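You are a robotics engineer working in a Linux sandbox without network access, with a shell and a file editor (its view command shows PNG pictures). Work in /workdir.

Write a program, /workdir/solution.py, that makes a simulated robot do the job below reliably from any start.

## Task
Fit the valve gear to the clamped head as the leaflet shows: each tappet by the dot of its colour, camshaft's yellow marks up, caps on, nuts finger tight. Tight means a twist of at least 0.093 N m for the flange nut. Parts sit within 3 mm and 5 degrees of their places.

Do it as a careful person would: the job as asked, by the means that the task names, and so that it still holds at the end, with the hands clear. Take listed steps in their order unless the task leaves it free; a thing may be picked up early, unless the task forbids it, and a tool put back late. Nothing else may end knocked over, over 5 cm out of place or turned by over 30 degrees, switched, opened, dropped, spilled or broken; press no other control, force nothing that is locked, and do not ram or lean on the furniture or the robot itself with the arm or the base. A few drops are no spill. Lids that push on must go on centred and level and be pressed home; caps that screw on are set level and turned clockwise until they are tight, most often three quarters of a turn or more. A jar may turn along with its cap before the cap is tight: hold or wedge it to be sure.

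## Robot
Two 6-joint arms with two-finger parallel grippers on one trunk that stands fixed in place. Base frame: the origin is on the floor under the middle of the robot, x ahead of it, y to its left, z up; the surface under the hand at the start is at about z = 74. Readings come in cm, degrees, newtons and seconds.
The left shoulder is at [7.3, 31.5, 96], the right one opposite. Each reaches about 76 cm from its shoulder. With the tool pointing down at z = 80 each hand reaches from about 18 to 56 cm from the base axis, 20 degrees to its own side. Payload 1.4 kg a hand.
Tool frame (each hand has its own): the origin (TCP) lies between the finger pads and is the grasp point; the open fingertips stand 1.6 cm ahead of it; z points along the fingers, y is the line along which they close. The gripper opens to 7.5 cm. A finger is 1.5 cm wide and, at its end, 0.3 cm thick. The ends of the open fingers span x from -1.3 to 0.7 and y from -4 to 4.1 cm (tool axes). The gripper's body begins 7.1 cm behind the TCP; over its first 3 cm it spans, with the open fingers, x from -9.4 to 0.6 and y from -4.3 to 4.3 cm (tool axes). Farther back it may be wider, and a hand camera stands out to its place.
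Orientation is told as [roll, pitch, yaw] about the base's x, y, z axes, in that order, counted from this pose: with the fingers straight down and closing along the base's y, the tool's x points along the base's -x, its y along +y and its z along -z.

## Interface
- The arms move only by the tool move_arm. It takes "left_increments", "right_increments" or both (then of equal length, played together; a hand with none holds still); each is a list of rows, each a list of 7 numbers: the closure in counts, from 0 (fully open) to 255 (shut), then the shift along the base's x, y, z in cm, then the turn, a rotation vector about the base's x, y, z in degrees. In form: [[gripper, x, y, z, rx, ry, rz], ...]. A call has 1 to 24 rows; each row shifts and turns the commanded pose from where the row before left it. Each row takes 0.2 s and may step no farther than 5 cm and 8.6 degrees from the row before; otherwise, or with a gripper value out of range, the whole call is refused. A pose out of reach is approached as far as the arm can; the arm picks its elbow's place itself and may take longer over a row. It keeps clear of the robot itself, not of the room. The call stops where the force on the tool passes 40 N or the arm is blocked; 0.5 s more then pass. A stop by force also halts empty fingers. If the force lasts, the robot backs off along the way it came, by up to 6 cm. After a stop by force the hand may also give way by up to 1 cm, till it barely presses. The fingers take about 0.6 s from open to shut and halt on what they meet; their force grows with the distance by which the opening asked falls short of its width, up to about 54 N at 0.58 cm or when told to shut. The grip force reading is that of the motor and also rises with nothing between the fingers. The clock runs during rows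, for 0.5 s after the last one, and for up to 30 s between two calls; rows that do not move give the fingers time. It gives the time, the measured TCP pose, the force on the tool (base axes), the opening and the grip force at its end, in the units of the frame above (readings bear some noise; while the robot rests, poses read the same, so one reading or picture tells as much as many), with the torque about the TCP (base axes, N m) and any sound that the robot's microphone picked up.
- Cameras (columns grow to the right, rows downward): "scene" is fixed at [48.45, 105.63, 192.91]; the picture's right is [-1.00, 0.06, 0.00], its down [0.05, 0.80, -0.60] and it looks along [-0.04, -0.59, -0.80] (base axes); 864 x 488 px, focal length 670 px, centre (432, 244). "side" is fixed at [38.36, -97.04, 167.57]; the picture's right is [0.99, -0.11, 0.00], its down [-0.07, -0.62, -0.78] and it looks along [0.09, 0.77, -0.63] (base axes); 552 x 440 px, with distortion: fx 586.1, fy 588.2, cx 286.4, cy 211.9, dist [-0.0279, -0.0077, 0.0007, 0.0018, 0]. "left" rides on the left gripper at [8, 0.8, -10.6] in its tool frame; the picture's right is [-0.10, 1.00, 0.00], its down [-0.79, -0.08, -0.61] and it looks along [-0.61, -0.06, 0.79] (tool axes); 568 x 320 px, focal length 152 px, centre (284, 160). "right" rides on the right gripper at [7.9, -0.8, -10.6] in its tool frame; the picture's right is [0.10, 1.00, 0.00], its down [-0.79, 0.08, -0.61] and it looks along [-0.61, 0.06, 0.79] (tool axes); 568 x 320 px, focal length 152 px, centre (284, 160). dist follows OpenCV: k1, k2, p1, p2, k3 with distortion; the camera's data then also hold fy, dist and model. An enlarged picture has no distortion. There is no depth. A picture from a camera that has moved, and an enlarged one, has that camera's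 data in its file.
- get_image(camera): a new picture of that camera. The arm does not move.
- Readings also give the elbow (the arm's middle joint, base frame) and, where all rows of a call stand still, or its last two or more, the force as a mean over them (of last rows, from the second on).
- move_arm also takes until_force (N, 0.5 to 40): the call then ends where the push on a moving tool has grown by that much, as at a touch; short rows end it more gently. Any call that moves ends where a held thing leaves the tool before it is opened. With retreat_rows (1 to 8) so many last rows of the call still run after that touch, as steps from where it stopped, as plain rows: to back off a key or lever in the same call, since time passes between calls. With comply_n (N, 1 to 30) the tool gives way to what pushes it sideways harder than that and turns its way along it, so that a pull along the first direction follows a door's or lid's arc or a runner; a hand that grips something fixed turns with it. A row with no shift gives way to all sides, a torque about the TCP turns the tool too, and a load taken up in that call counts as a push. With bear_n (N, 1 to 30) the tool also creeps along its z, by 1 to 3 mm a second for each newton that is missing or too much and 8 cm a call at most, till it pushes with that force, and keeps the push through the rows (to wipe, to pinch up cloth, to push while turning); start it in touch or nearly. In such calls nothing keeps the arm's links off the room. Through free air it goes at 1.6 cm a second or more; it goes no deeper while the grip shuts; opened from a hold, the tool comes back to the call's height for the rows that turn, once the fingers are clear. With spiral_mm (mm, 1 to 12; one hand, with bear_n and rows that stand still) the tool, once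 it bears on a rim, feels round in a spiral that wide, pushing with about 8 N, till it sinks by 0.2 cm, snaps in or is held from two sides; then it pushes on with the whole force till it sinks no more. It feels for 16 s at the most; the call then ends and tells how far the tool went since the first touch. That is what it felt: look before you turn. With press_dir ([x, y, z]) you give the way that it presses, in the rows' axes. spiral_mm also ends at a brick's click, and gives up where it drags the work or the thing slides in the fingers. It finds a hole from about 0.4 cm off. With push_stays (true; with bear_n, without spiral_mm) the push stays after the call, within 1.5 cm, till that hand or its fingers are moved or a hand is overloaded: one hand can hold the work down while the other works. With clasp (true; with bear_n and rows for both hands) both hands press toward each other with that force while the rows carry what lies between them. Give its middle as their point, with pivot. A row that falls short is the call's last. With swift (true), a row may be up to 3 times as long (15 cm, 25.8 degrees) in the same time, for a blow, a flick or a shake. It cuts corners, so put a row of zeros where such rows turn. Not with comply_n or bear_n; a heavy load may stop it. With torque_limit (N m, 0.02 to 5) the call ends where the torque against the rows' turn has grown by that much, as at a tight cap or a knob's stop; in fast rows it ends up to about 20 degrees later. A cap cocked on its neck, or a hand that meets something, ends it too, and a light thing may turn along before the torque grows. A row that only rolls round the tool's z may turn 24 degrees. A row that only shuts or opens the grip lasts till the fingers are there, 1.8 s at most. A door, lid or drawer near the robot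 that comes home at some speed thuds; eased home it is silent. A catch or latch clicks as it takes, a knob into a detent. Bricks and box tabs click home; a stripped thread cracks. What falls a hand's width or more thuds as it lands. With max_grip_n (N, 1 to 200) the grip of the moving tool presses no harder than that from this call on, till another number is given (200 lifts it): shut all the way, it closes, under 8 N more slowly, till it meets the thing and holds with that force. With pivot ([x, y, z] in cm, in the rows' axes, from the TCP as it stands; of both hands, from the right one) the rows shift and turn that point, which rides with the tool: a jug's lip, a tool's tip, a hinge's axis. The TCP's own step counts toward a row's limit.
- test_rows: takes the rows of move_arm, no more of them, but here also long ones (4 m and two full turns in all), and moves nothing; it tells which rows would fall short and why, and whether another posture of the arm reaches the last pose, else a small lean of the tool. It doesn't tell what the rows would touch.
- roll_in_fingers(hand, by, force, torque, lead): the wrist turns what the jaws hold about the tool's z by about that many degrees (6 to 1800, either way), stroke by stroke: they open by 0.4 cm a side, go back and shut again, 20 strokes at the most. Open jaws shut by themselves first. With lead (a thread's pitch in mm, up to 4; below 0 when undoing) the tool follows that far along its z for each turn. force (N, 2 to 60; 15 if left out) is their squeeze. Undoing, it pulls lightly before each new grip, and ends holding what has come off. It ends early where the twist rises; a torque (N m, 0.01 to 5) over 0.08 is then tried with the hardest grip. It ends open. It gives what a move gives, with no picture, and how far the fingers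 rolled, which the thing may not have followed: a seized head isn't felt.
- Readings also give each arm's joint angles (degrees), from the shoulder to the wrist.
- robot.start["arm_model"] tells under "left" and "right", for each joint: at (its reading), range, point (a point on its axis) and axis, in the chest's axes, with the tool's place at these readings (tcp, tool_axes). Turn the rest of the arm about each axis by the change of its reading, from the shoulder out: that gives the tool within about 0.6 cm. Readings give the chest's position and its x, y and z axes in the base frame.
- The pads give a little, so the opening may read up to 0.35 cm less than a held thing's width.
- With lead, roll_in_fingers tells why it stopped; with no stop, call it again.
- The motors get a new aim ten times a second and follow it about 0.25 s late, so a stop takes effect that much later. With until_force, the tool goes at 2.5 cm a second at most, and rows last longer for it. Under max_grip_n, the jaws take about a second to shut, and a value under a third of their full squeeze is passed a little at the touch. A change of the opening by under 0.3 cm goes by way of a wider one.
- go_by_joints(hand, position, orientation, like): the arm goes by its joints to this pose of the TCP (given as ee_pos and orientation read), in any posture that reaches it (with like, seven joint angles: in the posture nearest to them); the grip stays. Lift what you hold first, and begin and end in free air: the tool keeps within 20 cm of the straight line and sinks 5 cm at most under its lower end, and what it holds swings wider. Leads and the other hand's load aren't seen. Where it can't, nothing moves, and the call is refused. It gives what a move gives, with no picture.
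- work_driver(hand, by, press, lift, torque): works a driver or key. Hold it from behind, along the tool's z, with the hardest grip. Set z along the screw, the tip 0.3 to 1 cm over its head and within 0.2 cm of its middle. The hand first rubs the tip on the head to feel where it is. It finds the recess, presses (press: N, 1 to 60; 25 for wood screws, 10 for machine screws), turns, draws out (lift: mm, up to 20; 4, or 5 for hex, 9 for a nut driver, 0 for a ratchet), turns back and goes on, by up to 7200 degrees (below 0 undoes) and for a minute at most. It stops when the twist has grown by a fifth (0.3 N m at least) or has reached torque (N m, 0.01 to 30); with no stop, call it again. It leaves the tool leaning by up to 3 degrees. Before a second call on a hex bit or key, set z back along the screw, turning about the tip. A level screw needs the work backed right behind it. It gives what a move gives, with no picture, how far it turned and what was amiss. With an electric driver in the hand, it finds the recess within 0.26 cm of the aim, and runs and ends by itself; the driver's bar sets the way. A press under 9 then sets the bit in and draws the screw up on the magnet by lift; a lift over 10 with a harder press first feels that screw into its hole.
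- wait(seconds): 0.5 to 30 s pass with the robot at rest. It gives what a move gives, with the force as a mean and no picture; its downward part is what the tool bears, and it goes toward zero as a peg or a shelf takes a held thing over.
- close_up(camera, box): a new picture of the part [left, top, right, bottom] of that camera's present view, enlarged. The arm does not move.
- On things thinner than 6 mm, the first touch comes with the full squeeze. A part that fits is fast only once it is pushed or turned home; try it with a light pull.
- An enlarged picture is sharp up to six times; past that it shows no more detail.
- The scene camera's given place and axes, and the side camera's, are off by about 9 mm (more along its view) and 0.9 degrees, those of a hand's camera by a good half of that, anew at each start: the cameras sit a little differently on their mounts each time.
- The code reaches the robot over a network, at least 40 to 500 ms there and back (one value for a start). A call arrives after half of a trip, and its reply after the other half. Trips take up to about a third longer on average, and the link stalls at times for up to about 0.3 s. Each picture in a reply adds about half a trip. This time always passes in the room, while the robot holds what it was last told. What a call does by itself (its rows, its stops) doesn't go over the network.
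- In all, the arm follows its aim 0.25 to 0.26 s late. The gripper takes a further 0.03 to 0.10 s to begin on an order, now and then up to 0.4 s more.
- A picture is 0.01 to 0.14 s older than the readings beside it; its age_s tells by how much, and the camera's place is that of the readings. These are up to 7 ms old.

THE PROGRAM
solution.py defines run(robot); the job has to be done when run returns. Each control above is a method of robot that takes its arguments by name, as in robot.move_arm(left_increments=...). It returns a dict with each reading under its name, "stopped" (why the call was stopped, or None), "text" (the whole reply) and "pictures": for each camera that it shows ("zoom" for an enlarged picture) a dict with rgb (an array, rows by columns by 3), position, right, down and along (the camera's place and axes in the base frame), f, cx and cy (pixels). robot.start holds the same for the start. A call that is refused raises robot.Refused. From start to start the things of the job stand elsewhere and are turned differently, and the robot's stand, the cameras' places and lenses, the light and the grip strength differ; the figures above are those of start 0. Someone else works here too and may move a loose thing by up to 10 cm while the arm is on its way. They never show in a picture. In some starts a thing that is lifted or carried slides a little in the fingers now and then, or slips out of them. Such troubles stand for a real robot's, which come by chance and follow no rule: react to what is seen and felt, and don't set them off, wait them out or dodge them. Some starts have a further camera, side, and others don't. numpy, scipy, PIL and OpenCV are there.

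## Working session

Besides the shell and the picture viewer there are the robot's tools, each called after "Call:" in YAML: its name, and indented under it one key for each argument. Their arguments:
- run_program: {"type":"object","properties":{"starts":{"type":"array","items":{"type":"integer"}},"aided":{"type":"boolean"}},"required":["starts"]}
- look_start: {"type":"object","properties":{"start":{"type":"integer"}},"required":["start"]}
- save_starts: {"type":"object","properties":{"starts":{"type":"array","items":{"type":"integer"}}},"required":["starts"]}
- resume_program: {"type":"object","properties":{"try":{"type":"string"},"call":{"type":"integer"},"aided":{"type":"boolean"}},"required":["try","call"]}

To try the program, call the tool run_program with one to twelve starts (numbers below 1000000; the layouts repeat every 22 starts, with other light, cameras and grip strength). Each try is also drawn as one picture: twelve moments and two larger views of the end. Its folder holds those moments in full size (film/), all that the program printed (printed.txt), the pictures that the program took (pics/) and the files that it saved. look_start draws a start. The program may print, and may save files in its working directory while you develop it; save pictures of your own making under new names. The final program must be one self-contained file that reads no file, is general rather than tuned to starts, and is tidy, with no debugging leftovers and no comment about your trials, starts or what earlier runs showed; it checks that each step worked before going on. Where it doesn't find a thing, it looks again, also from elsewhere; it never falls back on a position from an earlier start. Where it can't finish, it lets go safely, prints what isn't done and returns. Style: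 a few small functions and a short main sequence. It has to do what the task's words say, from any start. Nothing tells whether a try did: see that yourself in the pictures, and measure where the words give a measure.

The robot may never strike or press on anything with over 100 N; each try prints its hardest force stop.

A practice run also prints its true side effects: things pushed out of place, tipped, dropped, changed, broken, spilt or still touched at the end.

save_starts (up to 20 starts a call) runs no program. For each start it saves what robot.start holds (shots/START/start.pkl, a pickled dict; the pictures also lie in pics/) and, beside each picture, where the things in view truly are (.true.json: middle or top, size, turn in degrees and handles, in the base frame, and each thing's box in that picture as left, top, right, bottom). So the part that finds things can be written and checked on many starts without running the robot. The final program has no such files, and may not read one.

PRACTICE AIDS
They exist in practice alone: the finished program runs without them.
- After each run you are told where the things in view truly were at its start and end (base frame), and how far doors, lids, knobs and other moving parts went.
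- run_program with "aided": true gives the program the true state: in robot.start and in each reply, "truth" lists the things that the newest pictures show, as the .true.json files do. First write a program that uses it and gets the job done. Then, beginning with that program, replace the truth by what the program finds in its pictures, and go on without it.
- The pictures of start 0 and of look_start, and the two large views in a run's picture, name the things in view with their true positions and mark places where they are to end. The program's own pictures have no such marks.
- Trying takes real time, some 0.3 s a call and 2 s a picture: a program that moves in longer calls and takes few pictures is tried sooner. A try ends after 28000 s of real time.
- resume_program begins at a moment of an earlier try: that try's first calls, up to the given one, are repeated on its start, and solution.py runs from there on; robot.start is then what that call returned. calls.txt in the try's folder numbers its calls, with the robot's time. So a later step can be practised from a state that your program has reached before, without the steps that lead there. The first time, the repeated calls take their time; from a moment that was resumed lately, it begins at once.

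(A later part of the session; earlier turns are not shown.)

Call:
run_program:
  starts: [144,145,146,147,148,149,150,151,152,153,154,155]

```text
start 144: the program ran to its end; ended at 3371 s after 1846 calls; force stops 0; side effects: none; picture: runs/043_start144/film.png
truly, at the start (base frame, cm): camshaft middle [31.5, -0.7, 77.9], turned -90.0 degrees; silver tappet middle [40.9, 23.7, 75.3], turned 100.0 degrees; black tappet middle [27.2, 31.5, 75.3], turned 160.0 degrees; black tappet middle [45.9, 33.0, 75.3], turned 148.0 degrees; silver tappet middle [35.1, 37.5, 75.3], turned -135.0 degrees; silver tappet middle [48.2, 46.7, 75.3], turned -39.0 degrees; black tappet middle [33.6, 28.3, 75.3], turned -177.0 degrees; black tappet middle [52.7, 36.4, 75.3], turned 60.0 degrees; silver tappet middle [68.4, 32.6, 75.3], turned 33.0 degrees; camshaft cap middle [64.9, -23.0, 75.0], turned 138.0 degrees; camshaft cap middle [58.5, -36.5, 75.0], turned 124.0 degrees; camshaft cap middle [49.1, -39.1, 75.0], turned 2.0 degrees; flange nut middle [47.9, -25.6, 74.7], turned -115.0 degrees; flange nut middle [38.4, -24.2, 74.7], turned -78.0 degrees; flange nut middle [32.9, -38.0, 74.7], turned -95.0 degrees; flange nut middle [52.3, -25.6, 74.7], turned -17.0 degrees
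truly, at the end (base frame, cm): camshaft middle [48.5, -0.6, 85.0], turned -90.0 degrees; silver tappet middle [48.5, 2.6, 81.7], turned 69.0 degrees; black tappet middle [48.5, 11.9, 81.7], turned 30.0 degrees; black tappet middle [48.5, -6.7, 81.7], turned 157.0 degrees; silver tappet middle [48.5, -2.6, 81.7], turned 105.0 degrees; silver tappet middle [48.5, -16.0, 81.7], turned -59.0 degrees; black tappet middle [48.5, 6.7, 81.7], turned 73.0 degrees; black tappet middle [48.5, -11.9, 81.7], turned 50.0 degrees; silver tappet middle [48.5, 16.0, 81.7], turned 73.0 degrees; camshaft cap middle [48.5, 19.5, 86.0], turned -90.0 degrees; camshaft cap middle [48.5, 0.1, 86.0], turned 90.0 degrees; camshaft cap middle [48.5, -19.4, 86.0], turned 90.0 degrees; flange nut middle [45.8, 19.5, 87.6], turned 154.0 degrees; flange nut middle [45.8, -19.5, 87.6], turned 61.0 degrees; flange nut middle [51.2, -19.5, 87.6], turned 34.0 degrees; flange nut middle [51.2, 19.5, 87.6], turned 136.0 degrees
silver tappet at x = 0, y = -2.6: it wouldn't go in
The valve gear is fitted.

start 145: the program ran to its end; ended at 3203 s after 1710 calls; force stops 0; side effects: none; picture: runs/043_start145/film.png
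truly, at the start (base frame, cm): camshaft middle [31.5, 9.3, 77.9], turned -90.0 degrees; silver tappet middle [25.8, 40.2, 75.3], turned -106.0 degrees; black tappet middle [27.5, 50.8, 75.3], turned -128.0 degrees; black tappet middle [56.1, 33.9, 75.3], turned -72.0 degrees; silver tappet middle [37.3, 49.3, 75.3], turned 6.0 degrees; silver tappet middle [48.4, 58.9, 75.3], turned -168.0 degrees; black tappet middle [51.8, 43.2, 75.3], turned 58.0 degrees; black tappet middle [43.9, 41.3, 75.3], turned -163.0 degrees; silver tappet middle [66.0, 42.4, 75.3], turned 40.0 degrees; camshaft cap middle [59.4, -19.1, 75.0], turned -20.0 degrees; camshaft cap middle [49.8, -25.8, 75.0], turned -14.0 degrees; camshaft cap middle [49.9, -35.2, 75.0], turned 95.0 degrees; flange nut middle [34.1, -21.3, 74.7], turned -123.0 degrees; flange nut middle [32.9, -15.9, 74.7], turned -19.0 degrees; flange nut middle [39.1, -21.9, 74.7], turned 55.0 degrees; flange nut middle [43.3, -20.5, 74.7], turned -68.0 degrees
truly, at the end (base frame, cm): camshaft middle [48.5, 9.3, 85.0], turned -90.0 degrees; silver tappet middle [48.5, 12.6, 81.7], turned -56.0 degrees; black tappet middle [48.5, 16.7, 81.7], turned -98.0 degrees; black tappet middle [48.5, 21.9, 81.7], turned -128.0 degrees; silver tappet middle [48.5, 7.4, 81.7], turned -74.0 degrees; silver tappet middle [48.5, -6.0, 81.7], turned 82.0 degrees; black tappet middle [48.5, -1.9, 81.7], turned -3.0 degrees; black tappet middle [48.5, 3.3, 81.7], turned -174.0 degrees; silver tappet middle [48.5, 26.0, 81.7], turned 70.0 degrees; camshaft cap middle [48.5, 10.0, 86.0], turned -90.0 degrees; camshaft cap middle [48.5, 29.5, 86.0], turned 90.0 degrees; camshaft cap middle [48.5, -9.5, 86.0], turned 90.0 degrees; flange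 nut middle [45.8, 10.0, 87.6], turned -67.0 degrees; flange nut middle [51.2, 10.0, 87.6], turned 54.0 degrees; flange nut middle [45.8, -9.5, 87.6], turned 134.0 degrees; flange nut middle [51.2, -9.5, 87.6], turned -6.0 degrees
nut at x = 2.7, y = 0: it wasn't where it had been seen
The valve gear is fitted.

start 146: the program ran to its end; ended at 3813 s after 1713 calls; force stops 0; side effects: none; picture: runs/043_start146/film.png
truly, at the start (base frame, cm): camshaft middle [26.1, 4.7, 76.0], turned 89.0 degrees; silver tappet middle [27.7, 35.7, 75.3], turned 104.0 degrees; black tappet middle [33.6, 43.3, 75.3], turned -27.0 degrees; black tappet middle [46.8, 31.2, 75.3], turned 60.0 degrees; silver tappet middle [44.4, 41.8, 75.3], turned -44.0 degrees; silver tappet middle [50.5, 40.0, 75.3], turned -128.0 degrees; black tappet middle [37.5, 17.4, 75.3], turned 10.0 degrees; black tappet middle [59.1, 38.3, 75.3], turned -128.0 degrees; silver tappet middle [57.1, 32.3, 75.3], turned 121.0 degrees; camshaft cap middle [51.3, -26.4, 75.0], turned -118.0 degrees; camshaft cap middle [69.1, -26.7, 75.0], turned 55.0 degrees; camshaft cap middle [57.9, -41.1, 75.0], turned -12.0 degrees; flange nut middle [28.0, -21.3, 74.7], turned 122.0 degrees; flange nut middle [45.8, -18.9, 74.7], turned 32.0 degrees; flange nut middle [39.5, -19.4, 74.7], turned -100.0 degrees; flange nut middle [34.2, -19.4, 74.7], turned -34.0 degrees
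truly, at the end (base frame, cm): camshaft middle [48.5, 4.4, 85.0], turned -90.0 degrees; silver tappet middle [48.5, 7.6, 81.7], turned 174.0 degrees; black tappet middle [48.5, -1.7, 81.7], turned 101.0 degrees; black tappet middle [48.5, 11.7, 81.7], turned 91.0 degrees; silver tappet middle [48.5, 2.4, 81.7], turned 168.0 degrees; silver tappet middle [48.5, -11.0, 81.7], turned -138.0 degrees; black tappet middle [48.5, 16.9, 81.7], turned 30.0 degrees; black tappet middle [48.5, -6.9, 81.7], turned 162.0 degrees; silver tappet middle [48.5, 21.0, 81.7], turned 51.0 degrees; camshaft cap middle [48.5, 5.1, 86.0], turned -90.0 degrees; camshaft cap middle [48.5, 24.5, 86.0], turned -91.0 degrees; camshaft cap middle [48.5, -14.5, 86.0], turned -90.0 degrees; flange nut middle [45.8, 5.0, 87.6], turned 171.0 degrees; flange nut middle [45.8, 24.5, 87.6], turned 161.0 degrees; flange nut middle [51.2, 24.5, 87.6], turned -48.0 degrees; flange nut middle [51.2, 5.0, 87.6], turned -8.0 degrees
black tappet at x = 0, y = -6.7: it wasn't where it had been seen
cap at x = 0, y = 19.5: it stood differently from how it had seemed
The valve gear is fitted.

start 147: the program ran to its end; ended at 3430 s after 1954 calls; force stops 0; side effects: none; picture: runs/043_start147/film.png
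truly, at the start (base frame, cm): camshaft middle [36.5, 4.3, 77.9], turned -90.0 degrees; silver tappet middle [42.4, 31.6, 75.3], turned 55.0 degrees; black tappet middle [32.1, 36.0, 75.3], turned 50.0 degrees; black tappet middle [63.6, 21.1, 75.3], turned -73.0 degrees; silver tappet middle [35.0, 41.7, 75.3], turned 79.0 degrees; silver tappet middle [53.9, 50.5, 75.3], turned 132.0 degrees; black tappet middle [55.8, 33.4, 75.3], turned -70.0 degrees; black tappet middle [55.9, 41.0, 75.3], turned -132.0 degrees; silver tappet middle [63.8, 29.5, 75.3], turned 73.0 degrees; camshaft cap middle [68.7, -21.2, 75.0], turned 140.0 degrees; camshaft cap middle [65.2, -34.6, 75.0], turned 30.0 degrees; camshaft cap middle [56.5, -36.9, 75.0], turned 121.0 degrees; flange nut middle [30.0, -14.6, 74.7], turned -58.0 degrees; flange nut middle [44.6, -17.1, 74.7], turned -110.0 degrees; flange nut middle [42.7, -21.8, 74.7], turned -50.0 degrees; flange nut middle [58.6, -29.9, 74.7], turned -40.0 degrees
truly, at the end (base frame, cm): camshaft middle [53.5, 4.3, 85.0], turned -90.0 degrees; silver tappet middle [53.5, 7.6, 81.7], turned 55.0 degrees; black tappet middle [53.5, 11.7, 81.7], turned 100.0 degrees; black tappet middle [53.5, 16.9, 81.7], turned -83.0 degrees; silver tappet middle [53.5, 2.4, 81.7], turned -60.0 degrees; silver tappet middle [53.5, -11.0, 81.7], turned 32.0 degrees; black tappet middle [53.5, -1.7, 81.7], turned -100.0 degrees; black tappet middle [53.5, -6.9, 81.7], turned 177.0 degrees; silver tappet middle [53.5, 21.0, 81.7], turned 113.0 degrees; camshaft cap middle [53.5, 24.5, 86.0], turned -89.0 degrees; camshaft cap middle [53.6, -14.5, 86.0], turned 90.0 degrees; camshaft cap middle [53.6, 5.1, 86.0], turned 90.0 degrees; flange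 nut middle [56.2, 5.0, 87.6], turned 24.0 degrees; flange nut middle [50.8, 24.5, 87.6], turned -88.0 degrees; flange nut middle [50.8, 5.0, 87.6], turned -6.0 degrees; flange nut middle [56.2, -14.5, 87.6], turned -17.0 degrees
The valve gear is fitted.

start 148: the program ran to its end; ended at 3478 s after 1845 calls; force stops 1, the hardest at 40 N; side effects: none; picture: runs/043_start148/film.png
truly, at the start (base frame, cm): camshaft middle [25.4, 2.2, 76.0], turned -96.0 degrees; silver tappet middle [33.5, 42.1, 75.3], turned 113.0 degrees; black tappet middle [28.3, 48.4, 75.3], turned 12.0 degrees; black tappet middle [49.6, 35.8, 75.3], turned 159.0 degrees; silver tappet middle [32.1, 34.4, 75.3], turned -60.0 degrees; silver tappet middle [59.7, 49.1, 75.3], turned -121.0 degrees; black tappet middle [38.0, 34.7, 75.3], turned -4.0 degrees; black tappet middle [59.4, 42.8, 75.3], turned -17.0 degrees; silver tappet middle [61.7, 27.3, 75.3], turned 156.0 degrees; camshaft cap middle [61.1, -12.6, 75.0], turned -67.0 degrees; camshaft cap middle [56.5, -24.8, 75.0], turned -134.0 degrees; camshaft cap middle [59.5, -40.6, 75.0], turned 99.0 degrees; flange nut middle [35.0, -15.6, 74.7], turned 128.0 degrees; flange nut middle [53.3, -18.5, 74.7], turned 36.0 degrees; flange nut middle [36.7, -31.8, 74.7], turned 114.0 degrees; flange nut middle [45.9, -30.0, 74.7], turned 144.0 degrees
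truly, at the end (base frame, cm): camshaft middle [48.5, 9.3, 85.0], turned -90.0 degrees; silver tappet middle [48.5, -6.0, 81.7], turned 84.0 degrees; black tappet middle [48.5, -1.9, 81.7], turned -147.0 degrees; black tappet middle [48.5, 21.9, 81.7], turned -51.0 degrees; silver tappet middle [48.5, 7.4, 81.7], turned 120.0 degrees; silver tappet middle [48.5, 12.6, 81.7], turned 179.0 degrees; black tappet middle [48.5, 16.7, 81.7], turned -90.0 degrees; black tappet middle [48.5, 3.3, 81.7], turned -117.0 degrees; silver tappet middle [48.5, 26.0, 81.7], turned -123.0 degrees; camshaft cap middle [48.5, -9.4, 86.0], turned -90.0 degrees; camshaft cap middle [48.5, 29.5, 86.0], turned -90.0 degrees; camshaft cap middle [48.5, 10.1, 86.0], turned 90.0 degrees; flange nut middle [51.2, 10.0, 87.6], turned -176.0 degrees; flange nut middle [45.8, 29.5, 87.6], turned -62.0 degrees; flange nut middle [45.8, -9.5, 87.6], turned -127.0 degrees; flange nut middle [51.2, -9.5, 87.6], turned -126.0 degrees
black tappet at x = 0, y = -6.7: it wasn't where it had been seen
black tappet at x = 0, y = -6.7: it slipped
cap at x = 0, y = -19.5: stopped in row 10 (right hand): the held thing left the tool; the commanded pose is now the measured one
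The valve gear is fitted.

start 149: the program ran to its end; ended at 3216 s after 1699 calls; force stops 3, the hardest at 40 N; side effects: none; picture: runs/043_start149/film.png
truly, at the start (base frame, cm): camshaft middle [26.5, 9.3, 77.9], turned -90.0 degrees; silver tappet middle [21.3, 42.0, 75.3], turned -36.0 degrees; black tappet middle [28.6, 58.6, 75.3], turned -128.0 degrees; black tappet middle [50.1, 35.3, 75.3], turned 139.0 degrees; silver tappet middle [31.7, 49.0, 75.3], turned 124.0 degrees; silver tappet middle [45.5, 44.3, 75.3], turned -148.0 degrees; black tappet middle [35.5, 37.0, 75.3], turned 161.0 degrees; black tappet middle [55.8, 53.2, 75.3], turned -101.0 degrees; silver tappet middle [58.0, 40.7, 75.3], turned 98.0 degrees; camshaft cap middle [59.9, -14.7, 75.0], turned -87.0 degrees; camshaft cap middle [50.6, -25.0, 75.0], turned 13.0 degrees; camshaft cap middle [36.1, -38.9, 75.0], turned 137.0 degrees; flange nut middle [29.8, -5.9, 74.7], turned 119.0 degrees; flange nut middle [44.9, -15.4, 74.7], turned -25.0 degrees; flange nut middle [34.7, -14.0, 74.7], turned -32.0 degrees; flange nut middle [31.7, -27.2, 74.7], turned -42.0 degrees
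truly, at the end (base frame, cm): camshaft middle [43.5, 9.4, 85.0], turned -90.0 degrees; silver tappet middle [43.5, 12.6, 81.7], turned 34.0 degrees; black tappet middle [43.5, -1.9, 81.7], turned 73.0 degrees; black tappet middle [43.5, 16.7, 81.7], turned -61.0 degrees; silver tappet middle [43.5, -6.0, 81.7], turned 76.0 degrees; silver tappet middle [43.5, 7.4, 81.7], turned 155.0 degrees; black tappet middle [43.5, 3.3, 81.7], turned 41.0 degrees; black tappet middle [43.5, 21.9, 81.7], turned -120.0 degrees; silver tappet middle [43.5, 26.0, 81.7], turned 8.0 degrees; camshaft cap middle [43.5, 29.5, 86.0], turned 90.0 degrees; camshaft cap middle [43.5, -9.5, 86.0], turned 90.0 degrees; camshaft cap middle [43.5, 10.0, 86.0], turned 90.0 degrees; flange nut middle [46.2, 10.0, 87.6], turned -103.0 degrees; flange nut middle [40.8, 29.5, 87.6], turned 54.0 degrees; flange nut middle [46.2, 29.5, 87.6], turned 25.0 degrees; flange nut middle [40.8, -9.5, 87.6], turned 34.0 degrees
silver tappet at x = 0, y = -2.6: it wasn't where it had been seen
cap at x = 0, y = 19.5: it stood differently from how it had seemed
cap at x = 0, y = 19.5: it stood differently from how it had seemed
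cap at x = 0, y = 19.5: it stood differently from how it had seemed
cap at x = 0, y = 19.5: stopped in row 4 (right hand): the force on the tool passed its limit at 40 N (the readings are from after the stop); the commanded pose is now the measured one
The valve gear is fitted.

start 150: the program ran to its end; ended at 3645 s after 1830 calls; force stops 0; side effects: none; picture: runs/043_start150/film.png
truly, at the start (base frame, cm): camshaft middle [31.5, -20.7, 77.9], turned -90.0 degrees; silver tappet middle [37.4, -2.1, 75.3], turned 124.0 degrees; black tappet middle [26.5, 10.7, 75.3], turned 84.0 degrees; black tappet middle [48.5, 5.6, 75.3], turned -10.0 degrees; silver tappet middle [32.4, 7.3, 75.3], turned -64.0 degrees; silver tappet middle [56.3, 17.7, 75.3], turned 61.0 degrees; black tappet middle [42.6, 10.7, 75.3], turned 31.0 degrees; black tappet middle [74.4, 6.7, 75.3], turned 109.0 degrees; silver tappet middle [57.5, 6.3, 75.3], turned 125.0 degrees; camshaft cap middle [60.4, -49.6, 75.0], turned -22.0 degrees; camshaft cap middle [49.1, -56.5, 75.0], turned -33.0 degrees; camshaft cap middle [49.8, -67.1, 75.0], turned -156.0 degrees; flange nut middle [47.5, -46.0, 74.7], turned 155.0 degrees; flange nut middle [40.2, -43.5, 74.7], turned -53.0 degrees; flange nut middle [42.6, -50.3, 74.7], turned -75.0 degrees; flange nut middle [37.6, -56.4, 74.7], turned 107.0 degrees
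truly, at the end (base frame, cm): camshaft middle [48.5, -20.6, 85.0], turned -90.0 degrees; silver tappet middle [48.5, -22.6, 81.7], turned -146.0 degrees; black tappet middle [48.5, -31.9, 81.7], turned -16.0 degrees; black tappet middle [48.5, -13.3, 81.7], turned -40.0 degrees; silver tappet middle [48.5, -36.0, 81.7], turned -65.0 degrees; silver tappet middle [48.5, -17.4, 81.7], turned 31.0 degrees; black tappet middle [48.5, -26.7, 81.7], turned -8.0 degrees; black tappet middle [48.5, -8.1, 81.7], turned 6.0 degrees; silver tappet middle [48.5, -4.0, 81.7], turned -34.0 degrees; camshaft cap middle [48.5, -0.5, 86.0], turned -90.0 degrees; camshaft cap middle [48.5, -39.5, 86.0], turned -91.0 degrees; camshaft cap middle [48.5, -20.0, 86.0], turned -91.0 degrees; flange nut middle [45.8, -0.5, 87.6], turned -177.0 degrees; flange nut middle [51.2, -0.5, 87.6], turned -67.0 degrees; flange nut middle [51.2, -20.0, 87.6], turned -27.0 degrees; flange nut middle [45.8, -20.0, 87.6], turned -177.0 degrees
black tappet at x = 0, y = 11.9: it stood differently from how it had seemed
silver tappet at x = 0, y = 16: it wouldn't go in
The valve gear is fitted.

start 151: the program ran to its end; ended at 3495 s after 2017 calls; force stops 0; side effects: none; picture: runs/043_start151/film.png
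truly, at the start (base frame, cm): camshaft middle [31.5, 19.3, 77.9], turned -90.0 degrees; silver tappet middle [30.5, 45.3, 75.3], turned -130.0 degrees; black tappet middle [30.5, 60.5, 75.3], turned -76.0 degrees; black tappet middle [49.4, 48.6, 75.3], turned 98.0 degrees; silver tappet middle [56.0, 45.7, 75.3], turned -120.0 degrees; silver tappet middle [47.6, 55.3, 75.3], turned -178.0 degrees; black tappet middle [37.7, 43.6, 75.3], turned -116.0 degrees; black tappet middle [66.1, 54.6, 75.3], turned 11.0 degrees; silver tappet middle [62.4, 41.4, 75.3], turned -161.0 degrees; camshaft cap middle [55.9, -7.0, 75.0], turned -95.0 degrees; camshaft cap middle [63.9, -12.8, 75.0], turned 155.0 degrees; camshaft cap middle [53.6, -18.2, 75.0], turned 39.0 degrees; flange nut middle [37.7, -8.9, 74.7], turned 44.0 degrees; flange nut middle [36.1, -2.0, 74.7], turned 6.0 degrees; flange nut middle [28.6, -11.8, 74.7], turned -77.0 degrees; flange nut middle [40.2, -2.7, 74.7], turned -44.0 degrees
truly, at the end (base frame, cm): camshaft middle [48.5, 19.3, 85.0], turned -90.0 degrees; silver tappet middle [48.5, 4.0, 81.7], turned -150.0 degrees; black tappet middle [48.5, 8.1, 81.7], turned 173.0 degrees; black tappet middle [48.5, 13.3, 81.7], turned 64.0 degrees; silver tappet middle [48.5, 17.4, 81.7], turned 39.0 degrees; silver tappet middle [48.5, 36.0, 81.7], turned -171.0 degrees; black tappet middle [48.5, 26.7, 81.7], turned -96.0 degrees; black tappet middle [48.5, 31.9, 81.7], turned 11.0 degrees; silver tappet middle [48.5, 22.6, 81.7], turned 129.0 degrees; camshaft cap middle [48.5, 0.5, 86.0], turned -91.0 degrees; camshaft cap middle [48.5, 39.6, 86.0], turned -90.0 degrees; camshaft cap middle [48.5, 20.0, 86.0], turned 90.0 degrees; flange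 nut middle [51.2, 20.0, 87.6], turned 134.0 degrees; flange nut middle [45.8, 20.0, 87.6], turned 142.0 degrees; flange nut middle [51.2, 39.5, 87.6], turned 33.0 degrees; flange nut middle [45.8, 39.5, 87.6], turned 121.0 degrees
black tappet at x = 0, y = 11.9: it wasn't where it had been seen
black tappet at x = 0, y = 11.9: none was found
black tappet at x = 0, y = 11.9: it stood differently from how it had seemed
silver tappet at x = 0, y = -2.6: it slipped
cap at x = 0, y = 19.5: it slipped
The valve gear is fitted.

start 152: the program ran to its end; ended at 3556 s after 1792 calls; force stops 26, the hardest at 56 N; side effects: none; picture: runs/043_start152/film.png
truly, at the start (base frame, cm): camshaft middle [26.5, 4.3, 77.9], turned -90.0 degrees; silver tappet middle [34.7, 29.8, 75.3], turned -30.0 degrees; black tappet middle [20.8, 41.9, 75.3], turned 143.0 degrees; black tappet middle [43.3, 43.0, 75.3], turned -123.0 degrees; silver tappet middle [30.1, 40.8, 75.3], turned 30.0 degrees; silver tappet middle [44.4, 51.6, 75.3], turned -26.0 degrees; black tappet middle [45.1, 30.1, 75.3], turned -91.0 degrees; black tappet middle [64.0, 40.4, 75.3], turned -19.0 degrees; silver tappet middle [54.6, 35.3, 75.3], turned -138.0 degrees; camshaft cap middle [48.9, -23.6, 75.0], turned -60.0 degrees; camshaft cap middle [45.8, -30.0, 75.0], turned -93.0 degrees; camshaft cap middle [43.7, -42.2, 75.0], turned 51.0 degrees; flange nut middle [30.9, -4.2, 74.7], turned 83.0 degrees; flange nut middle [33.1, -15.4, 74.7], turned -111.0 degrees; flange nut middle [20.5, -27.2, 74.7], turned -70.0 degrees; flange nut middle [41.0, -23.4, 74.7], turned 89.0 degrees
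truly, at the end (base frame, cm): camshaft middle [43.5, 4.3, 85.0], turned -90.0 degrees; silver tappet middle [43.5, 21.0, 81.7], turned 130.0 degrees; black tappet middle [43.5, 11.7, 81.7], turned -167.0 degrees; black tappet middle [43.5, -6.9, 81.7], turned -122.0 degrees; silver tappet middle [43.5, 7.6, 81.7], turned 80.0 degrees; silver tappet middle [43.5, 2.4, 81.7], turned -146.0 degrees; black tappet middle [43.5, -1.7, 81.7], turned -110.0 degrees; black tappet middle [43.5, 16.9, 81.7], turned -9.0 degrees; silver tappet middle [43.5, -11.0, 81.7], turned 142.0 degrees; camshaft cap middle [43.5, 24.5, 86.0], turned 90.0 degrees; camshaft cap middle [43.5, -14.5, 86.0], turned -90.0 degrees; camshaft cap middle [43.5, 5.0, 86.0], turned 90.0 degrees; flange nut middle [31.2, -4.4, 74.7], turned 65.0 degrees; flange nut middle [46.2, 24.5, 87.6], turned 148.0 degrees; flange nut middle [40.8, -14.5, 87.6], turned -5.0 degrees; flange nut middle [40.8, 5.0, 87.6], turned 71.0 degrees
ded pose is now the measured one
nut at x = -2.7, y = 19.5: stopped in row 3 (left hand): the force on the tool passed its limit at 53 N (the readings are from after the stop); the commanded pose is now the measured one
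nut at x = -2.7, y = 19.5: stopped in row 3 (left hand): the force on the tool passed its limit at 40 N (the readings are from after the stop); the commanded pose is now the measured one
nut at x = -2.7, y = 19.5: stopped in row 3 (left hand): the force on the tool passed its limit at 54 N (the readings are from after the stop); the commanded pose is now the measured one
nut at x = -2.7, y = 19.5: stopped in row 9 (left hand): the force on the tool passed its limit at 45 N (the readings are from after the stop); the commanded pose is now the measured one
nut at x = -2.7, y = 19.5: stopped in row 3 (left hand): the force on the tool passed its limit at 56 N (the readings are from after the stop); the commanded pose is now the measured one
nut at x = -2.7, y = 19.5: stopped in row 4 (left hand): the force on the tool passed its limit at 53 N (the readings are from after the stop); the commanded pose is now the measured one
nut at x = -2.7, y = 19.5: stopped in row 5 (left hand): the force on the tool passed its limit at 40 N (the readings are from after the stop); the commanded pose is now the measured one
nut at x = -2.7, y = 19.5: stopped in row 5 (left hand): the force on the tool passed its limit at 40 N (the readings are from after the stop); the commanded pose is now the measured one
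nut at x = -2.7, y = 19.5: stopped in row 2 (left hand): the force on the tool passed its limit at 50 N (the readings are from after the stop); the commanded pose is now the measured one
nut at x = -2.7, y = 19.5: stopped in row 4 (left hand): the force on the tool passed its limit at 46 N (the readings are from after the stop); the commanded pose is now the measured one
nut at x = -2.7, y = 19.5: stopped in row 2 (left hand): the force on the tool passed its limit at 54 N (the readings are from after the stop); the commanded pose is now the measured one
nut at x = -2.7, y = 19.5: stopped in row 2 (left hand): the force on the tool passed its limit at 51 N (the readings are from after the stop); the commanded pose is now the measured one
nut at x = -2.7, y = 19.5: stopped in row 2 (left hand): the force on the tool passed its limit at 47 N (the readings are from after the stop); the commanded pose is now the measured one
Not done: nut at x = -2.7, y = 19.5

start 153: the program ran to its end; ended at 6979 s after 3366 calls; force stops 0; side effects: none; picture: runs/043_start153/film.png
truly, at the start (base frame, cm): camshaft middle [36.5, 14.3, 77.9], turned -90.0 degrees; silver tappet middle [31.9, 44.5, 75.3], turned 23.0 degrees; black tappet middle [36.1, 50.0, 75.3], turned 14.0 degrees; black tappet middle [45.4, 43.1, 75.3], turned -23.0 degrees; silver tappet middle [41.9, 53.7, 75.3], turned 117.0 degrees; silver tappet middle [50.3, 53.9, 75.3], turned -63.0 degrees; black tappet middle [41.9, 24.7, 75.3], turned -95.0 degrees; black tappet middle [63.8, 46.9, 75.3], turned 25.0 degrees; silver tappet middle [55.8, 43.8, 75.3], turned 57.0 degrees; camshaft cap middle [73.8, -8.8, 75.0], turned 124.0 degrees; camshaft cap middle [63.8, -11.2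, 75.0], turned 180.0 degrees; camshaft cap middle [66.6, -20.5, 75.0], turned -40.0 degrees; flange nut middle [42.6, -3.7, 74.7], turned -180.0 degrees; flange nut middle [50.8, -11.9, 74.7], turned 63.0 degrees; flange nut middle [44.3, -20.4, 74.7], turned 71.0 degrees; flange nut middle [58.7, -19.6, 74.7], turned -65.0 degrees
truly, at the end (base frame, cm): camshaft middle [36.5, 14.3, 77.9], turned -90.0 degrees; silver tappet middle [42.4, 43.9, 75.3], turned -146.0 degrees; black tappet middle [53.5, 8.3, 81.7], turned -115.0 degrees; black tappet middle [53.5, 3.1, 81.7], turned -113.0 degrees; silver tappet middle [53.5, 12.4, 81.7], turned -9.0 degrees; silver tappet middle [53.5, -1.0, 81.7], turned -142.0 degrees; black tappet middle [53.5, 21.7, 81.7], turned -105.0 degrees; black tappet middle [53.5, 26.9, 81.7], turned 5.0 degrees; silver tappet middle [42.4, 52.0, 75.3], turned -139.0 degrees; camshaft cap middle [73.8, -8.8, 75.0], turned 124.0 degrees; camshaft cap middle [63.8, -11.2, 75.0], turned 180.0 degrees; camshaft cap middle [66.6, -20.5, 75.0], turned -40.0 degrees; flange nut middle [42.6, -3.7, 74.7], turned -180.0 degrees; flange nut middle [50.8, -11.9, 74.7], turned 63.0 degrees; flange nut middle [44.3, -20.4, 74.7], turned 71.0 degrees; flange nut middle [58.7, -19.6, 74.7], turned -65.0 degrees
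silver tappet at x = 0, y = -2.6: it didn't sit down
silver tappet at x = 0, y = -2.6: it wasn't where it had been seen
silver tappet at x = 0, y = -2.6: stopped in row 6 (left hand): the arm was blocked; the commanded pose is now the measured one
silver tappet at x = 0, y = -2.6: it wouldn't go in
silver tappet at x = 0, y = -2.6: it wouldn't go in
silver tappet at x = 0, y = -2.6: it wouldn't go in
silver tappet at x = 0, y = -2.6: it wouldn't go in
silver tappet at x = 0, y = -2.6: it wouldn't go in
silver tappet at x = 0, y = -2.6: it wasn't where it had been seen
silver tappet at x = 0, y = -2.6: it wouldn't go in
silver tappet at x = 0, y = -2.6: it wouldn't go in
silver tappet at x = 0, y = -2.6: it wouldn't go in
silver tappet at x = 0, y = -2.6: it wouldn't go in
silver tappet at x = 0, y = -2.6: it wouldn't go in
silver tappet at x = 0, y = -2.6: it wouldn't go in
silver tappet at x = 0, y = -2.6: it wouldn't go in
silver tappet at x = 0, y = -2.6: it wouldn't go in
silver tappet at x = 0, y = -2.6: it wouldn't go in
silver tappet at x = 0, y = -2.6: it wouldn't go in
silver tappet at x = 0, y = -2.6: it wouldn't go in
Not done: silver tappet at x = 0, y = -2.6; silver tappet at x = 0, y = 2.6; silver tappet at x = 0, y = 16; camshaft at x = 0, y = 0; cap at x = 0, y = 0; cap at x = 0, y = -19.5; cap at x = 0, y = 19.5; nut at x = 2.7, y = 0; nut at x = -2.7, y = 0; nut at x = 2.7, y = -19.5; nut at x = -2.7, y = -19.5; nut at x = 2.7, y = 19.5; nut at x = -2.7, y = 19.5

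start 154: the program ran to its end; ended at 4274 s after 2008 calls; force stops 1, the hardest at 40 N; side effects: none; picture: runs/043_start154/film.png
truly, at the start (base frame, cm): camshaft middle [36.5, 14.3, 77.9], turned -90.0 degrees; silver tappet middle [42.5, 37.2, 75.3], turned -37.0 degrees; black tappet middle [37.6, 45.9, 75.3], turned 142.0 degrees; black tappet middle [57.1, 41.0, 75.3], turned -111.0 degrees; silver tappet middle [39.4, 60.6, 75.3], turned 156.0 degrees; silver tappet middle [60.7, 47.3, 75.3], turned -120.0 degrees; black tappet middle [52.9, 50.7, 75.3], turned -57.0 degrees; black tappet middle [63.4, 56.7, 75.3], turned -175.0 degrees; silver tappet middle [66.3, 33.5, 75.3], turned 94.0 degrees; camshaft cap middle [58.1, -14.3, 75.0], turned -135.0 degrees; camshaft cap middle [56.6, -26.6, 75.0], turned -51.0 degrees; camshaft cap middle [67.2, -26.9, 75.0], turned 100.0 degrees; flange nut middle [31.6, -6.9, 74.7], turned -83.0 degrees; flange nut middle [50.6, -14.8, 74.7], turned -23.0 degrees; flange nut middle [39.9, -12.5, 74.7], turned 158.0 degrees; flange nut middle [41.8, -19.6, 74.7], turned 83.0 degrees
truly, at the end (base frame, cm): camshaft middle [53.5, 14.1, 85.0], turned -90.0 degrees; silver tappet middle [53.5, 17.6, 81.7], turned -37.0 degrees; black tappet middle [53.5, 8.3, 81.7], turned 26.0 degrees; black tappet middle [53.5, 21.7, 81.7], turned -131.0 degrees; silver tappet middle [53.5, -1.0, 81.7], turned 17.0 degrees; silver tappet middle [53.5, 12.4, 81.7], turned 130.0 degrees; black tappet middle [53.5, 3.1, 81.7], turned -107.0 degrees; black tappet middle [53.5, 26.9, 81.7], turned 145.0 degrees; silver tappet middle [53.5, 31.0, 81.7], turned 133.0 degrees; camshaft cap middle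 [53.5, 34.5, 86.0], turned 90.0 degrees; camshaft cap middle [53.5, 15.0, 86.0], turned 90.0 degrees; camshaft cap middle [53.5, -4.5, 86.0], turned 90.0 degrees; flange nut middle [50.8, 15.0, 87.6], turned -23.0 degrees; flange nut middle [50.8, -4.5, 87.6], turned 53.0 degrees; flange nut middle [56.2, 15.0, 87.6], turned -116.0 degrees; flange nut middle [56.2, -4.5, 87.6], turned 23.0 degrees
black tappet at x = 0, y = 11.9: it stood differently from how it had seemed
black tappet at x = 0, y = 11.9: it wasn't where it had been seen
black tappet at x = 0, y = 11.9: none was found
silver tappet at x = 0, y = 16: stopped in row 2 (left hand): the force on the tool passed its limit at 40 N (the readings are from after the stop); the commanded pose is now the measured one
The valve gear is fitted.

start 155: the program ran to its end; ended at 3008 s after 1734 calls; force stops 0; side effects: none; picture: runs/043_start155/film.png
truly, at the start (base frame, cm): camshaft middle [26.5, -0.7, 77.9], turned -90.0 degrees; silver tappet middle [27.0, 26.5, 75.3], turned -16.0 degrees; black tappet middle [37.2, 45.1, 75.3], turned 73.0 degrees; black tappet middle [45.6, 25.0, 75.3], turned -95.0 degrees; silver tappet middle [32.0, 34.4, 75.3], turned -74.0 degrees; silver tappet middle [47.6, 36.1, 75.3], turned -65.0 degrees; black tappet middle [37.8, 29.8, 75.3], turned -94.0 degrees; black tappet middle [55.8, 30.7, 75.3], turned 73.0 degrees; silver tappet middle [56.8, 20.6, 75.3], turned -159.0 degrees; camshaft cap middle [45.2, -36.0, 75.0], turned -16.0 degrees; camshaft cap middle [61.0, -29.6, 75.0], turned -145.0 degrees; camshaft cap middle [51.4, -44.5, 75.0], turned 6.0 degrees; flange nut middle [25.3, -27.6, 74.7], turned 5.0 degrees; flange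 nut middle [37.5, -31.3, 74.7], turned 115.0 degrees; flange nut middle [29.0, -33.1, 74.7], turned 139.0 degrees; flange nut middle [37.6, -38.5, 74.7], turned -179.0 degrees
truly, at the end (base frame, cm): camshaft middle [43.5, -0.7, 85.0], turned -90.0 degrees; silver tappet middle [43.5, 16.0, 81.7], turned 125.0 degrees; black tappet middle [43.5, -6.7, 81.7], turned -67.0 degrees; black tappet middle [43.5, 11.9, 81.7], turned 44.0 degrees; silver tappet middle [43.5, 2.6, 81.7], turned -54.0 degrees; silver tappet middle [43.5, -16.0, 81.7], turned -46.0 degrees; black tappet middle [43.5, 6.7, 81.7], turned 166.0 degrees; black tappet middle [43.5, -11.9, 81.7], turned 24.0 degrees; silver tappet middle [43.5, -2.6, 81.7], turned 141.0 degrees; camshaft cap middle [43.5, -19.5, 86.0], turned -90.0 degrees; camshaft cap middle [43.5, 19.6, 86.0], turned 90.0 degrees; camshaft cap middle [43.5, 0.0, 86.0], turned 90.0 degrees; flange nut middle [46.2, 19.5, 87.6], turned 135.0 degrees; flange nut middle [46.2, -19.5, 87.6], turned -176.0 degrees; flange nut middle [40.8, -19.5, 87.6], turned -117.0 degrees; flange nut middle [40.8, 0.0, 87.6], turned -107.0 degrees
silver tappet at x = 0, y = -16: the fingers didn't close on it properly
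The valve gear is fitted.
```

```bash
cd /workdir; cat runs/043_start152/printed.txt | cut -c1-150; ls runs/043_start152/pics | wc -l; ls runs/043_start152/pics | tail -40; tail -5 runs/043_start152/calls.txt; ls runs/043_start152/film
```

```text
nut at x = -2.7, y = 19.5: stopped in row 4 (left hand): the force on the tool passed its limit at 40 N (the readings are from after the stop); the co
nut at x = -2.7, y = 19.5: stopped in row 5 (left hand): the force on the tool passed its limit at 43 N (the readings are from after the stop); the co
nut at x = -2.7, y = 19.5: stopped in row 3 (left hand): the force on the tool passed its limit at 46 N (the readings are from after the stop); the co
nut at x = -2.7, y = 19.5: stopped in row 3 (left hand): the force on the tool passed its limit at 50 N (the readings are from after the stop); the co
nut at x = -2.7, y = 19.5: stopped in row 3 (left hand): the force on the tool passed its limit at 46 N (the readings are from after the stop); the co
nut at x = -2.7, y = 19.5: stopped in row 3 (left hand): the force on the tool passed its limit at 53 N (the readings are from after the stop); the co
nut at x = -2.7, y = 19.5: stopped in row 2 (left hand): the force on the tool passed its limit at 54 N (the readings are from after the stop); the co
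nut at x = -2.7, y = 19.5: stopped in row 3 (left hand): the force on the tool passed its limit at 53 N (the readings are from after the stop); the co
nut at x = -2.7, y = 19.5: stopped in row 3 (left hand): the force on the tool passed its limit at 40 N (the readings are from after the stop); the co
nut at x = -2.7, y = 19.5: stopped in row 3 (left hand): the force on the tool passed its limit at 54 N (the readings are from after the stop); the co
nut at x = -2.7, y = 19.5: stopped in row 9 (left hand): the force on the tool passed its limit at 45 N (the readings are from after the stop); the co
nut at x = -2.7, y = 19.5: stopped in row 3 (left hand): the force on the tool passed its limit at 56 N (the readings are from after the stop); the co
nut at x = -2.7, y = 19.5: stopped in row 4 (left hand): the force on the tool passed its limit at 53 N (the readings are from after the stop); the co
nut at x = -2.7, y = 19.5: stopped in row 5 (left hand): the force on the tool passed its limit at 40 N (the readings are from after the stop); the co
nut at x = -2.7, y = 19.5: stopped in row 5 (left hand): the force on the tool passed its limit at 40 N (the readings are from after the stop); the co
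nut at x = -2.7, y = 19.5: stopped in row 2 (left hand): the force on the tool passed its limit at 50 N (the readings are from after the stop); the co
nut at x = -2.7, y = 19.5: stopped in row 4 (left hand): the force on the tool passed its limit at 46 N (the readings are from after the stop); the co
nut at x = -2.7, y = 19.5: stopped in row 2 (left hand): the force on the tool passed its limit at 54 N (the readings are from after the stop); the co
nut at x = -2.7, y = 19.5: stopped in row 2 (left hand): the force on the tool passed its limit at 51 N (the readings are from after the stop); the co
nut at x = -2.7, y = 19.5: stopped in row 2 (left hand): the force on the tool passed its limit at 47 N (the readings are from after the stop); the co
Not done: nut at x = -2.7, y = 19.5
556
851_zoom.json
851_zoom.png
852_zoom.json
852_zoom.png
869_zoom.json
869_zoom.png
870_zoom.json
870_zoom.png
902_zoom.json
902_zoom.png
903_zoom.json
903_zoom.png
912_zoom.json
912_zoom.png
913_zoom.json
913_zoom.png
916_zoom.json
916_zoom.png
918_zoom.json
918_zoom.png
926_zoom.json
926_zoom.png
927_zoom.json
927_zoom.png
940_zoom.json
940_zoom.png
941_zoom.json
941_zoom.png
974_zoom.json
974_zoom.png
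975_zoom.json
975_zoom.png
976_zoom.json
976_zoom.png
996_zoom.json
996_zoom.png
997_zoom.json
997_zoom.png
998_zoom.json
998_zoom.png
1788 3544.1 s move_arm
1789 3545.3 s move_arm
1790 3547.0 s move_arm
1791 3553.0 s move_arm
1792 3555.8 s move_arm
00_0s.png
01_71s.png
02_190s.png
03_374s.png
04_636s.png
05_873s.png
06_1325s.png
07_1809s.png
08_2230s.png
09_2604s.png
10_3201s.png
11_3556s.png
```

View /workdir/runs/043_start152/film.png

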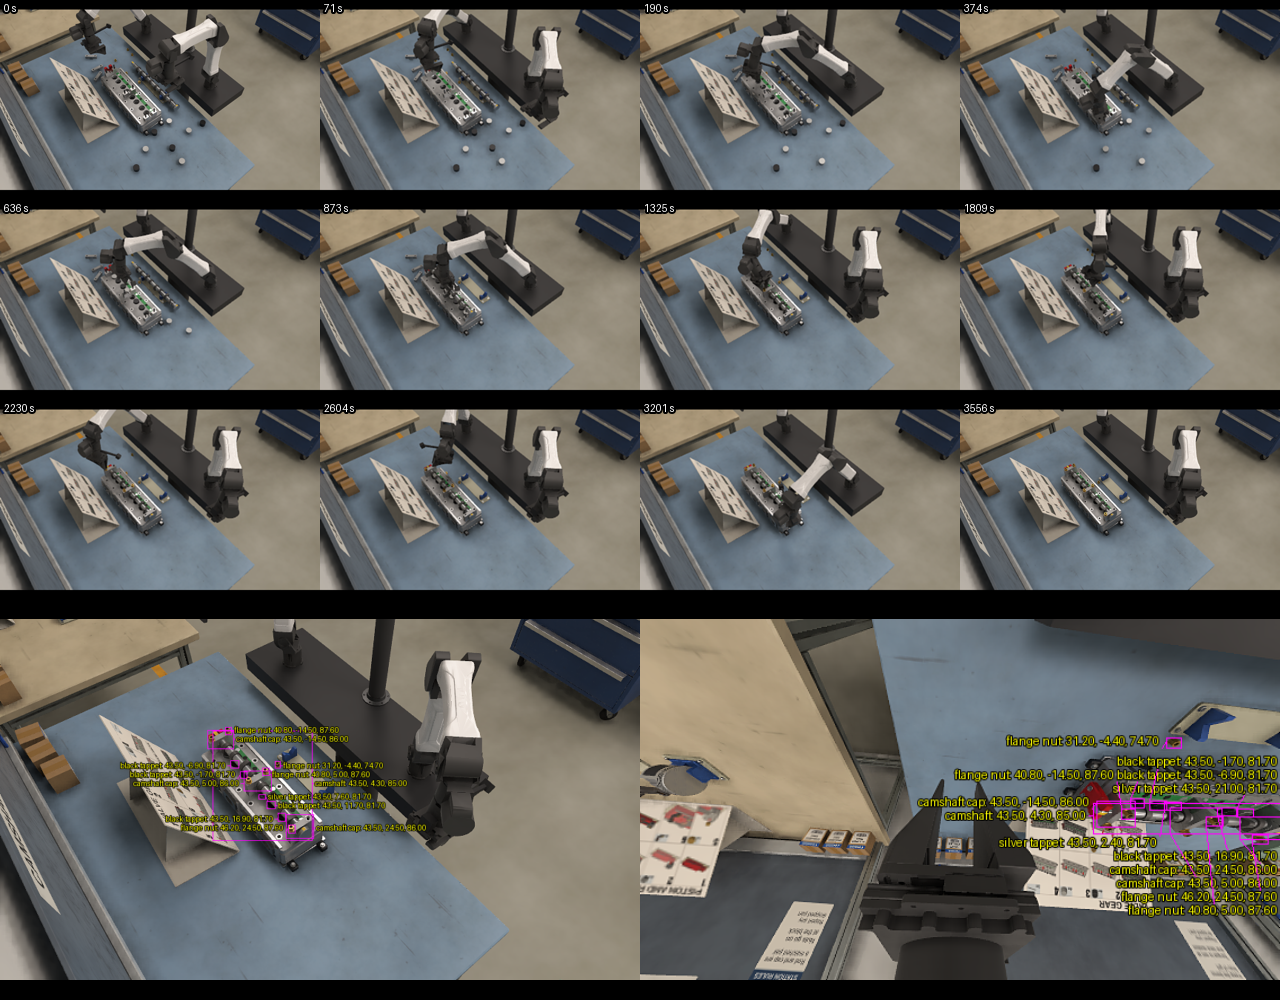

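```bash
cd /workdir; ls runs/043_start152/pics/*.png | sed 's/.*\///' | sort -n | tail -24 | tr '\n' ' '; grep -n "" runs/043_start152/calls.txt | sed -n '1640,1730p' | awk '{printf "%s %s %s; ", $1,$2,$4}'; cat runs/043_start152/pics/998_zoom.json
```

```text
1532_zoom.png 1537_zoom.png 1538_zoom.png 1540_zoom.png 1553_zoom.png 1554_zoom.png 1562_zoom.png 1563_zoom.png 1606_zoom.png 1607_zoom.png 1642_zoom.png 1643_zoom.png 1675_zoom.png 1676_zoom.png 1709_zoom.png 1710_zoom.png 1754_zoom.png 1755_zoom.png 1798_zoom.png 1799_zoom.png 1808_zoom.png 1809_zoom.png 1814_zoom.png 1816_zoom.png 1640:1640 3185.2 move_arm; 1641:1641 3187.2 move_arm; 1642:1642 3189.2 move_arm; 1643:1643 3190.5 move_arm; 1644:1644 3193.7 move_arm; 1645:1645 3195.4 move_arm; 1646:1646 3196.6 move_arm; 1647:1647 3198.7 move_arm; 1648:1648 3200.7 move_arm; 1649:1649 3202.8 move_arm; 1650:1650 3204.1 move_arm; 1651:1651 3207.3 move_arm; 1652:1652 3208.9 move_arm; 1653:1653 3210.2 move_arm; 1654:1654 3212.2 move_arm; 1655:1655 3214.3 move_arm; 1656:1656 3216.5 move_arm; 1657:1657 3217.7 move_arm; 1658:1658 3220.9 move_arm; 1659:1659 3222.5 move_arm; 1660:1660 3223.8 move_arm; 1661:1661 3225.9 move_arm; 1662:1662 3227.9 move_arm; 1663:1663 3230.0 move_arm; 1664:1664 3231.2 move_arm; 1665:1665 3234.4 move_arm; 1666:1666 3236.0 move_arm; 1667:1667 3237.2 move_arm; 1668:1668 3239.3 move_arm; 1669:1669 3241.4 move_arm; 1670:1670 3243.4 move_arm; 1671:1671 3244.6 move_arm; 1672:1672 3247.8 move_arm; 1673:1673 3248.1 close_up; 1674:1674 3248.7 close_up; 1675:1675 3250.6 move_arm; 1676:1676 3251.8 move_arm; 1677:1677 3253.8 move_arm; 1678:1678 3255.9 move_arm; 1679:1679 3257.9 move_arm; 1680:1680 3259.1 move_arm; 1681:1681 3262.3 move_arm; 1682:1682 3264.0 move_arm; 1683:1683 3265.2 move_arm; 1684:1684 3267.3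 move_arm; 1685:1685 3269.3 move_arm; 1686:1686 3271.4 move_arm; 1687:1687 3272.7 move_arm; 1688:1688 3275.9 move_arm; 1689:1689 3277.5 move_arm; 1690:1690 3278.7 move_arm; 1691:1691 3280.8 move_arm; 1692:1692 3282.8 move_arm; 1693:1693 3284.8 move_arm; 1694:1694 3286.1 move_arm; 1695:1695 3289.4 move_arm; 1696:1696 3291.0 move_arm; 1697:1697 3292.2 move_arm; 1698:1698 3294.4 move_arm; 1699:1699 3296.4 move_arm; 1700:1700 3298.4 move_arm; 1701:1701 3299.6 move_arm; 1702:1702 3302.8 move_arm; 1703:1703 3304.5 move_arm; 1704:1704 3305.7 move_arm; 1705:1705 3307.7 move_arm; 1706:1706 3309.7 move_arm; 1707:1707 3311.8 move_arm; 1708:1708 3313.0 move_arm; 1709:1709 3316.2 move_arm; 1710:1710 3317.9 move_arm; 1711:1711 3319.1 move_arm; 1712:1712 3321.3 move_arm; 1713:1713 3323.4 move_arm; 1714:1714 3325.4 move_arm; 1715:1715 3326.6 move_arm; 1716:1716 3329.9 move_arm; 1717:1717 3330.2 close_up; 1718:1718 3330.8 close_up; 1719:1719 3332.6 move_arm; 1720:1720 3334.0 move_arm; 1721:1721 3336.0 move_arm; 1722:1722 3338.2 move_arm; 1723:1723 3340.4 move_arm; 1724:1724 3342.0 move_arm; 1725:1725 3343.4 move_arm; 1726:1726 3345.8 move_arm; 1727:1727 3346.3 close_up; 1728:1728 3346.9 close_up; 1729:1729 3374.5 move_arm; 1730:1730 3380.4 move_arm; {"position": [45.57, -6.25, 94.38], "right": [-0.9101, -0.404, -0.0919], "down": [-0.2183, 0.2789, 0.9352], "along": [-0.3522, 0.8712, -0.3421], "f": 803.1, "cx": 299.6, "cy": 241.7, "age_s": 0.032}
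```

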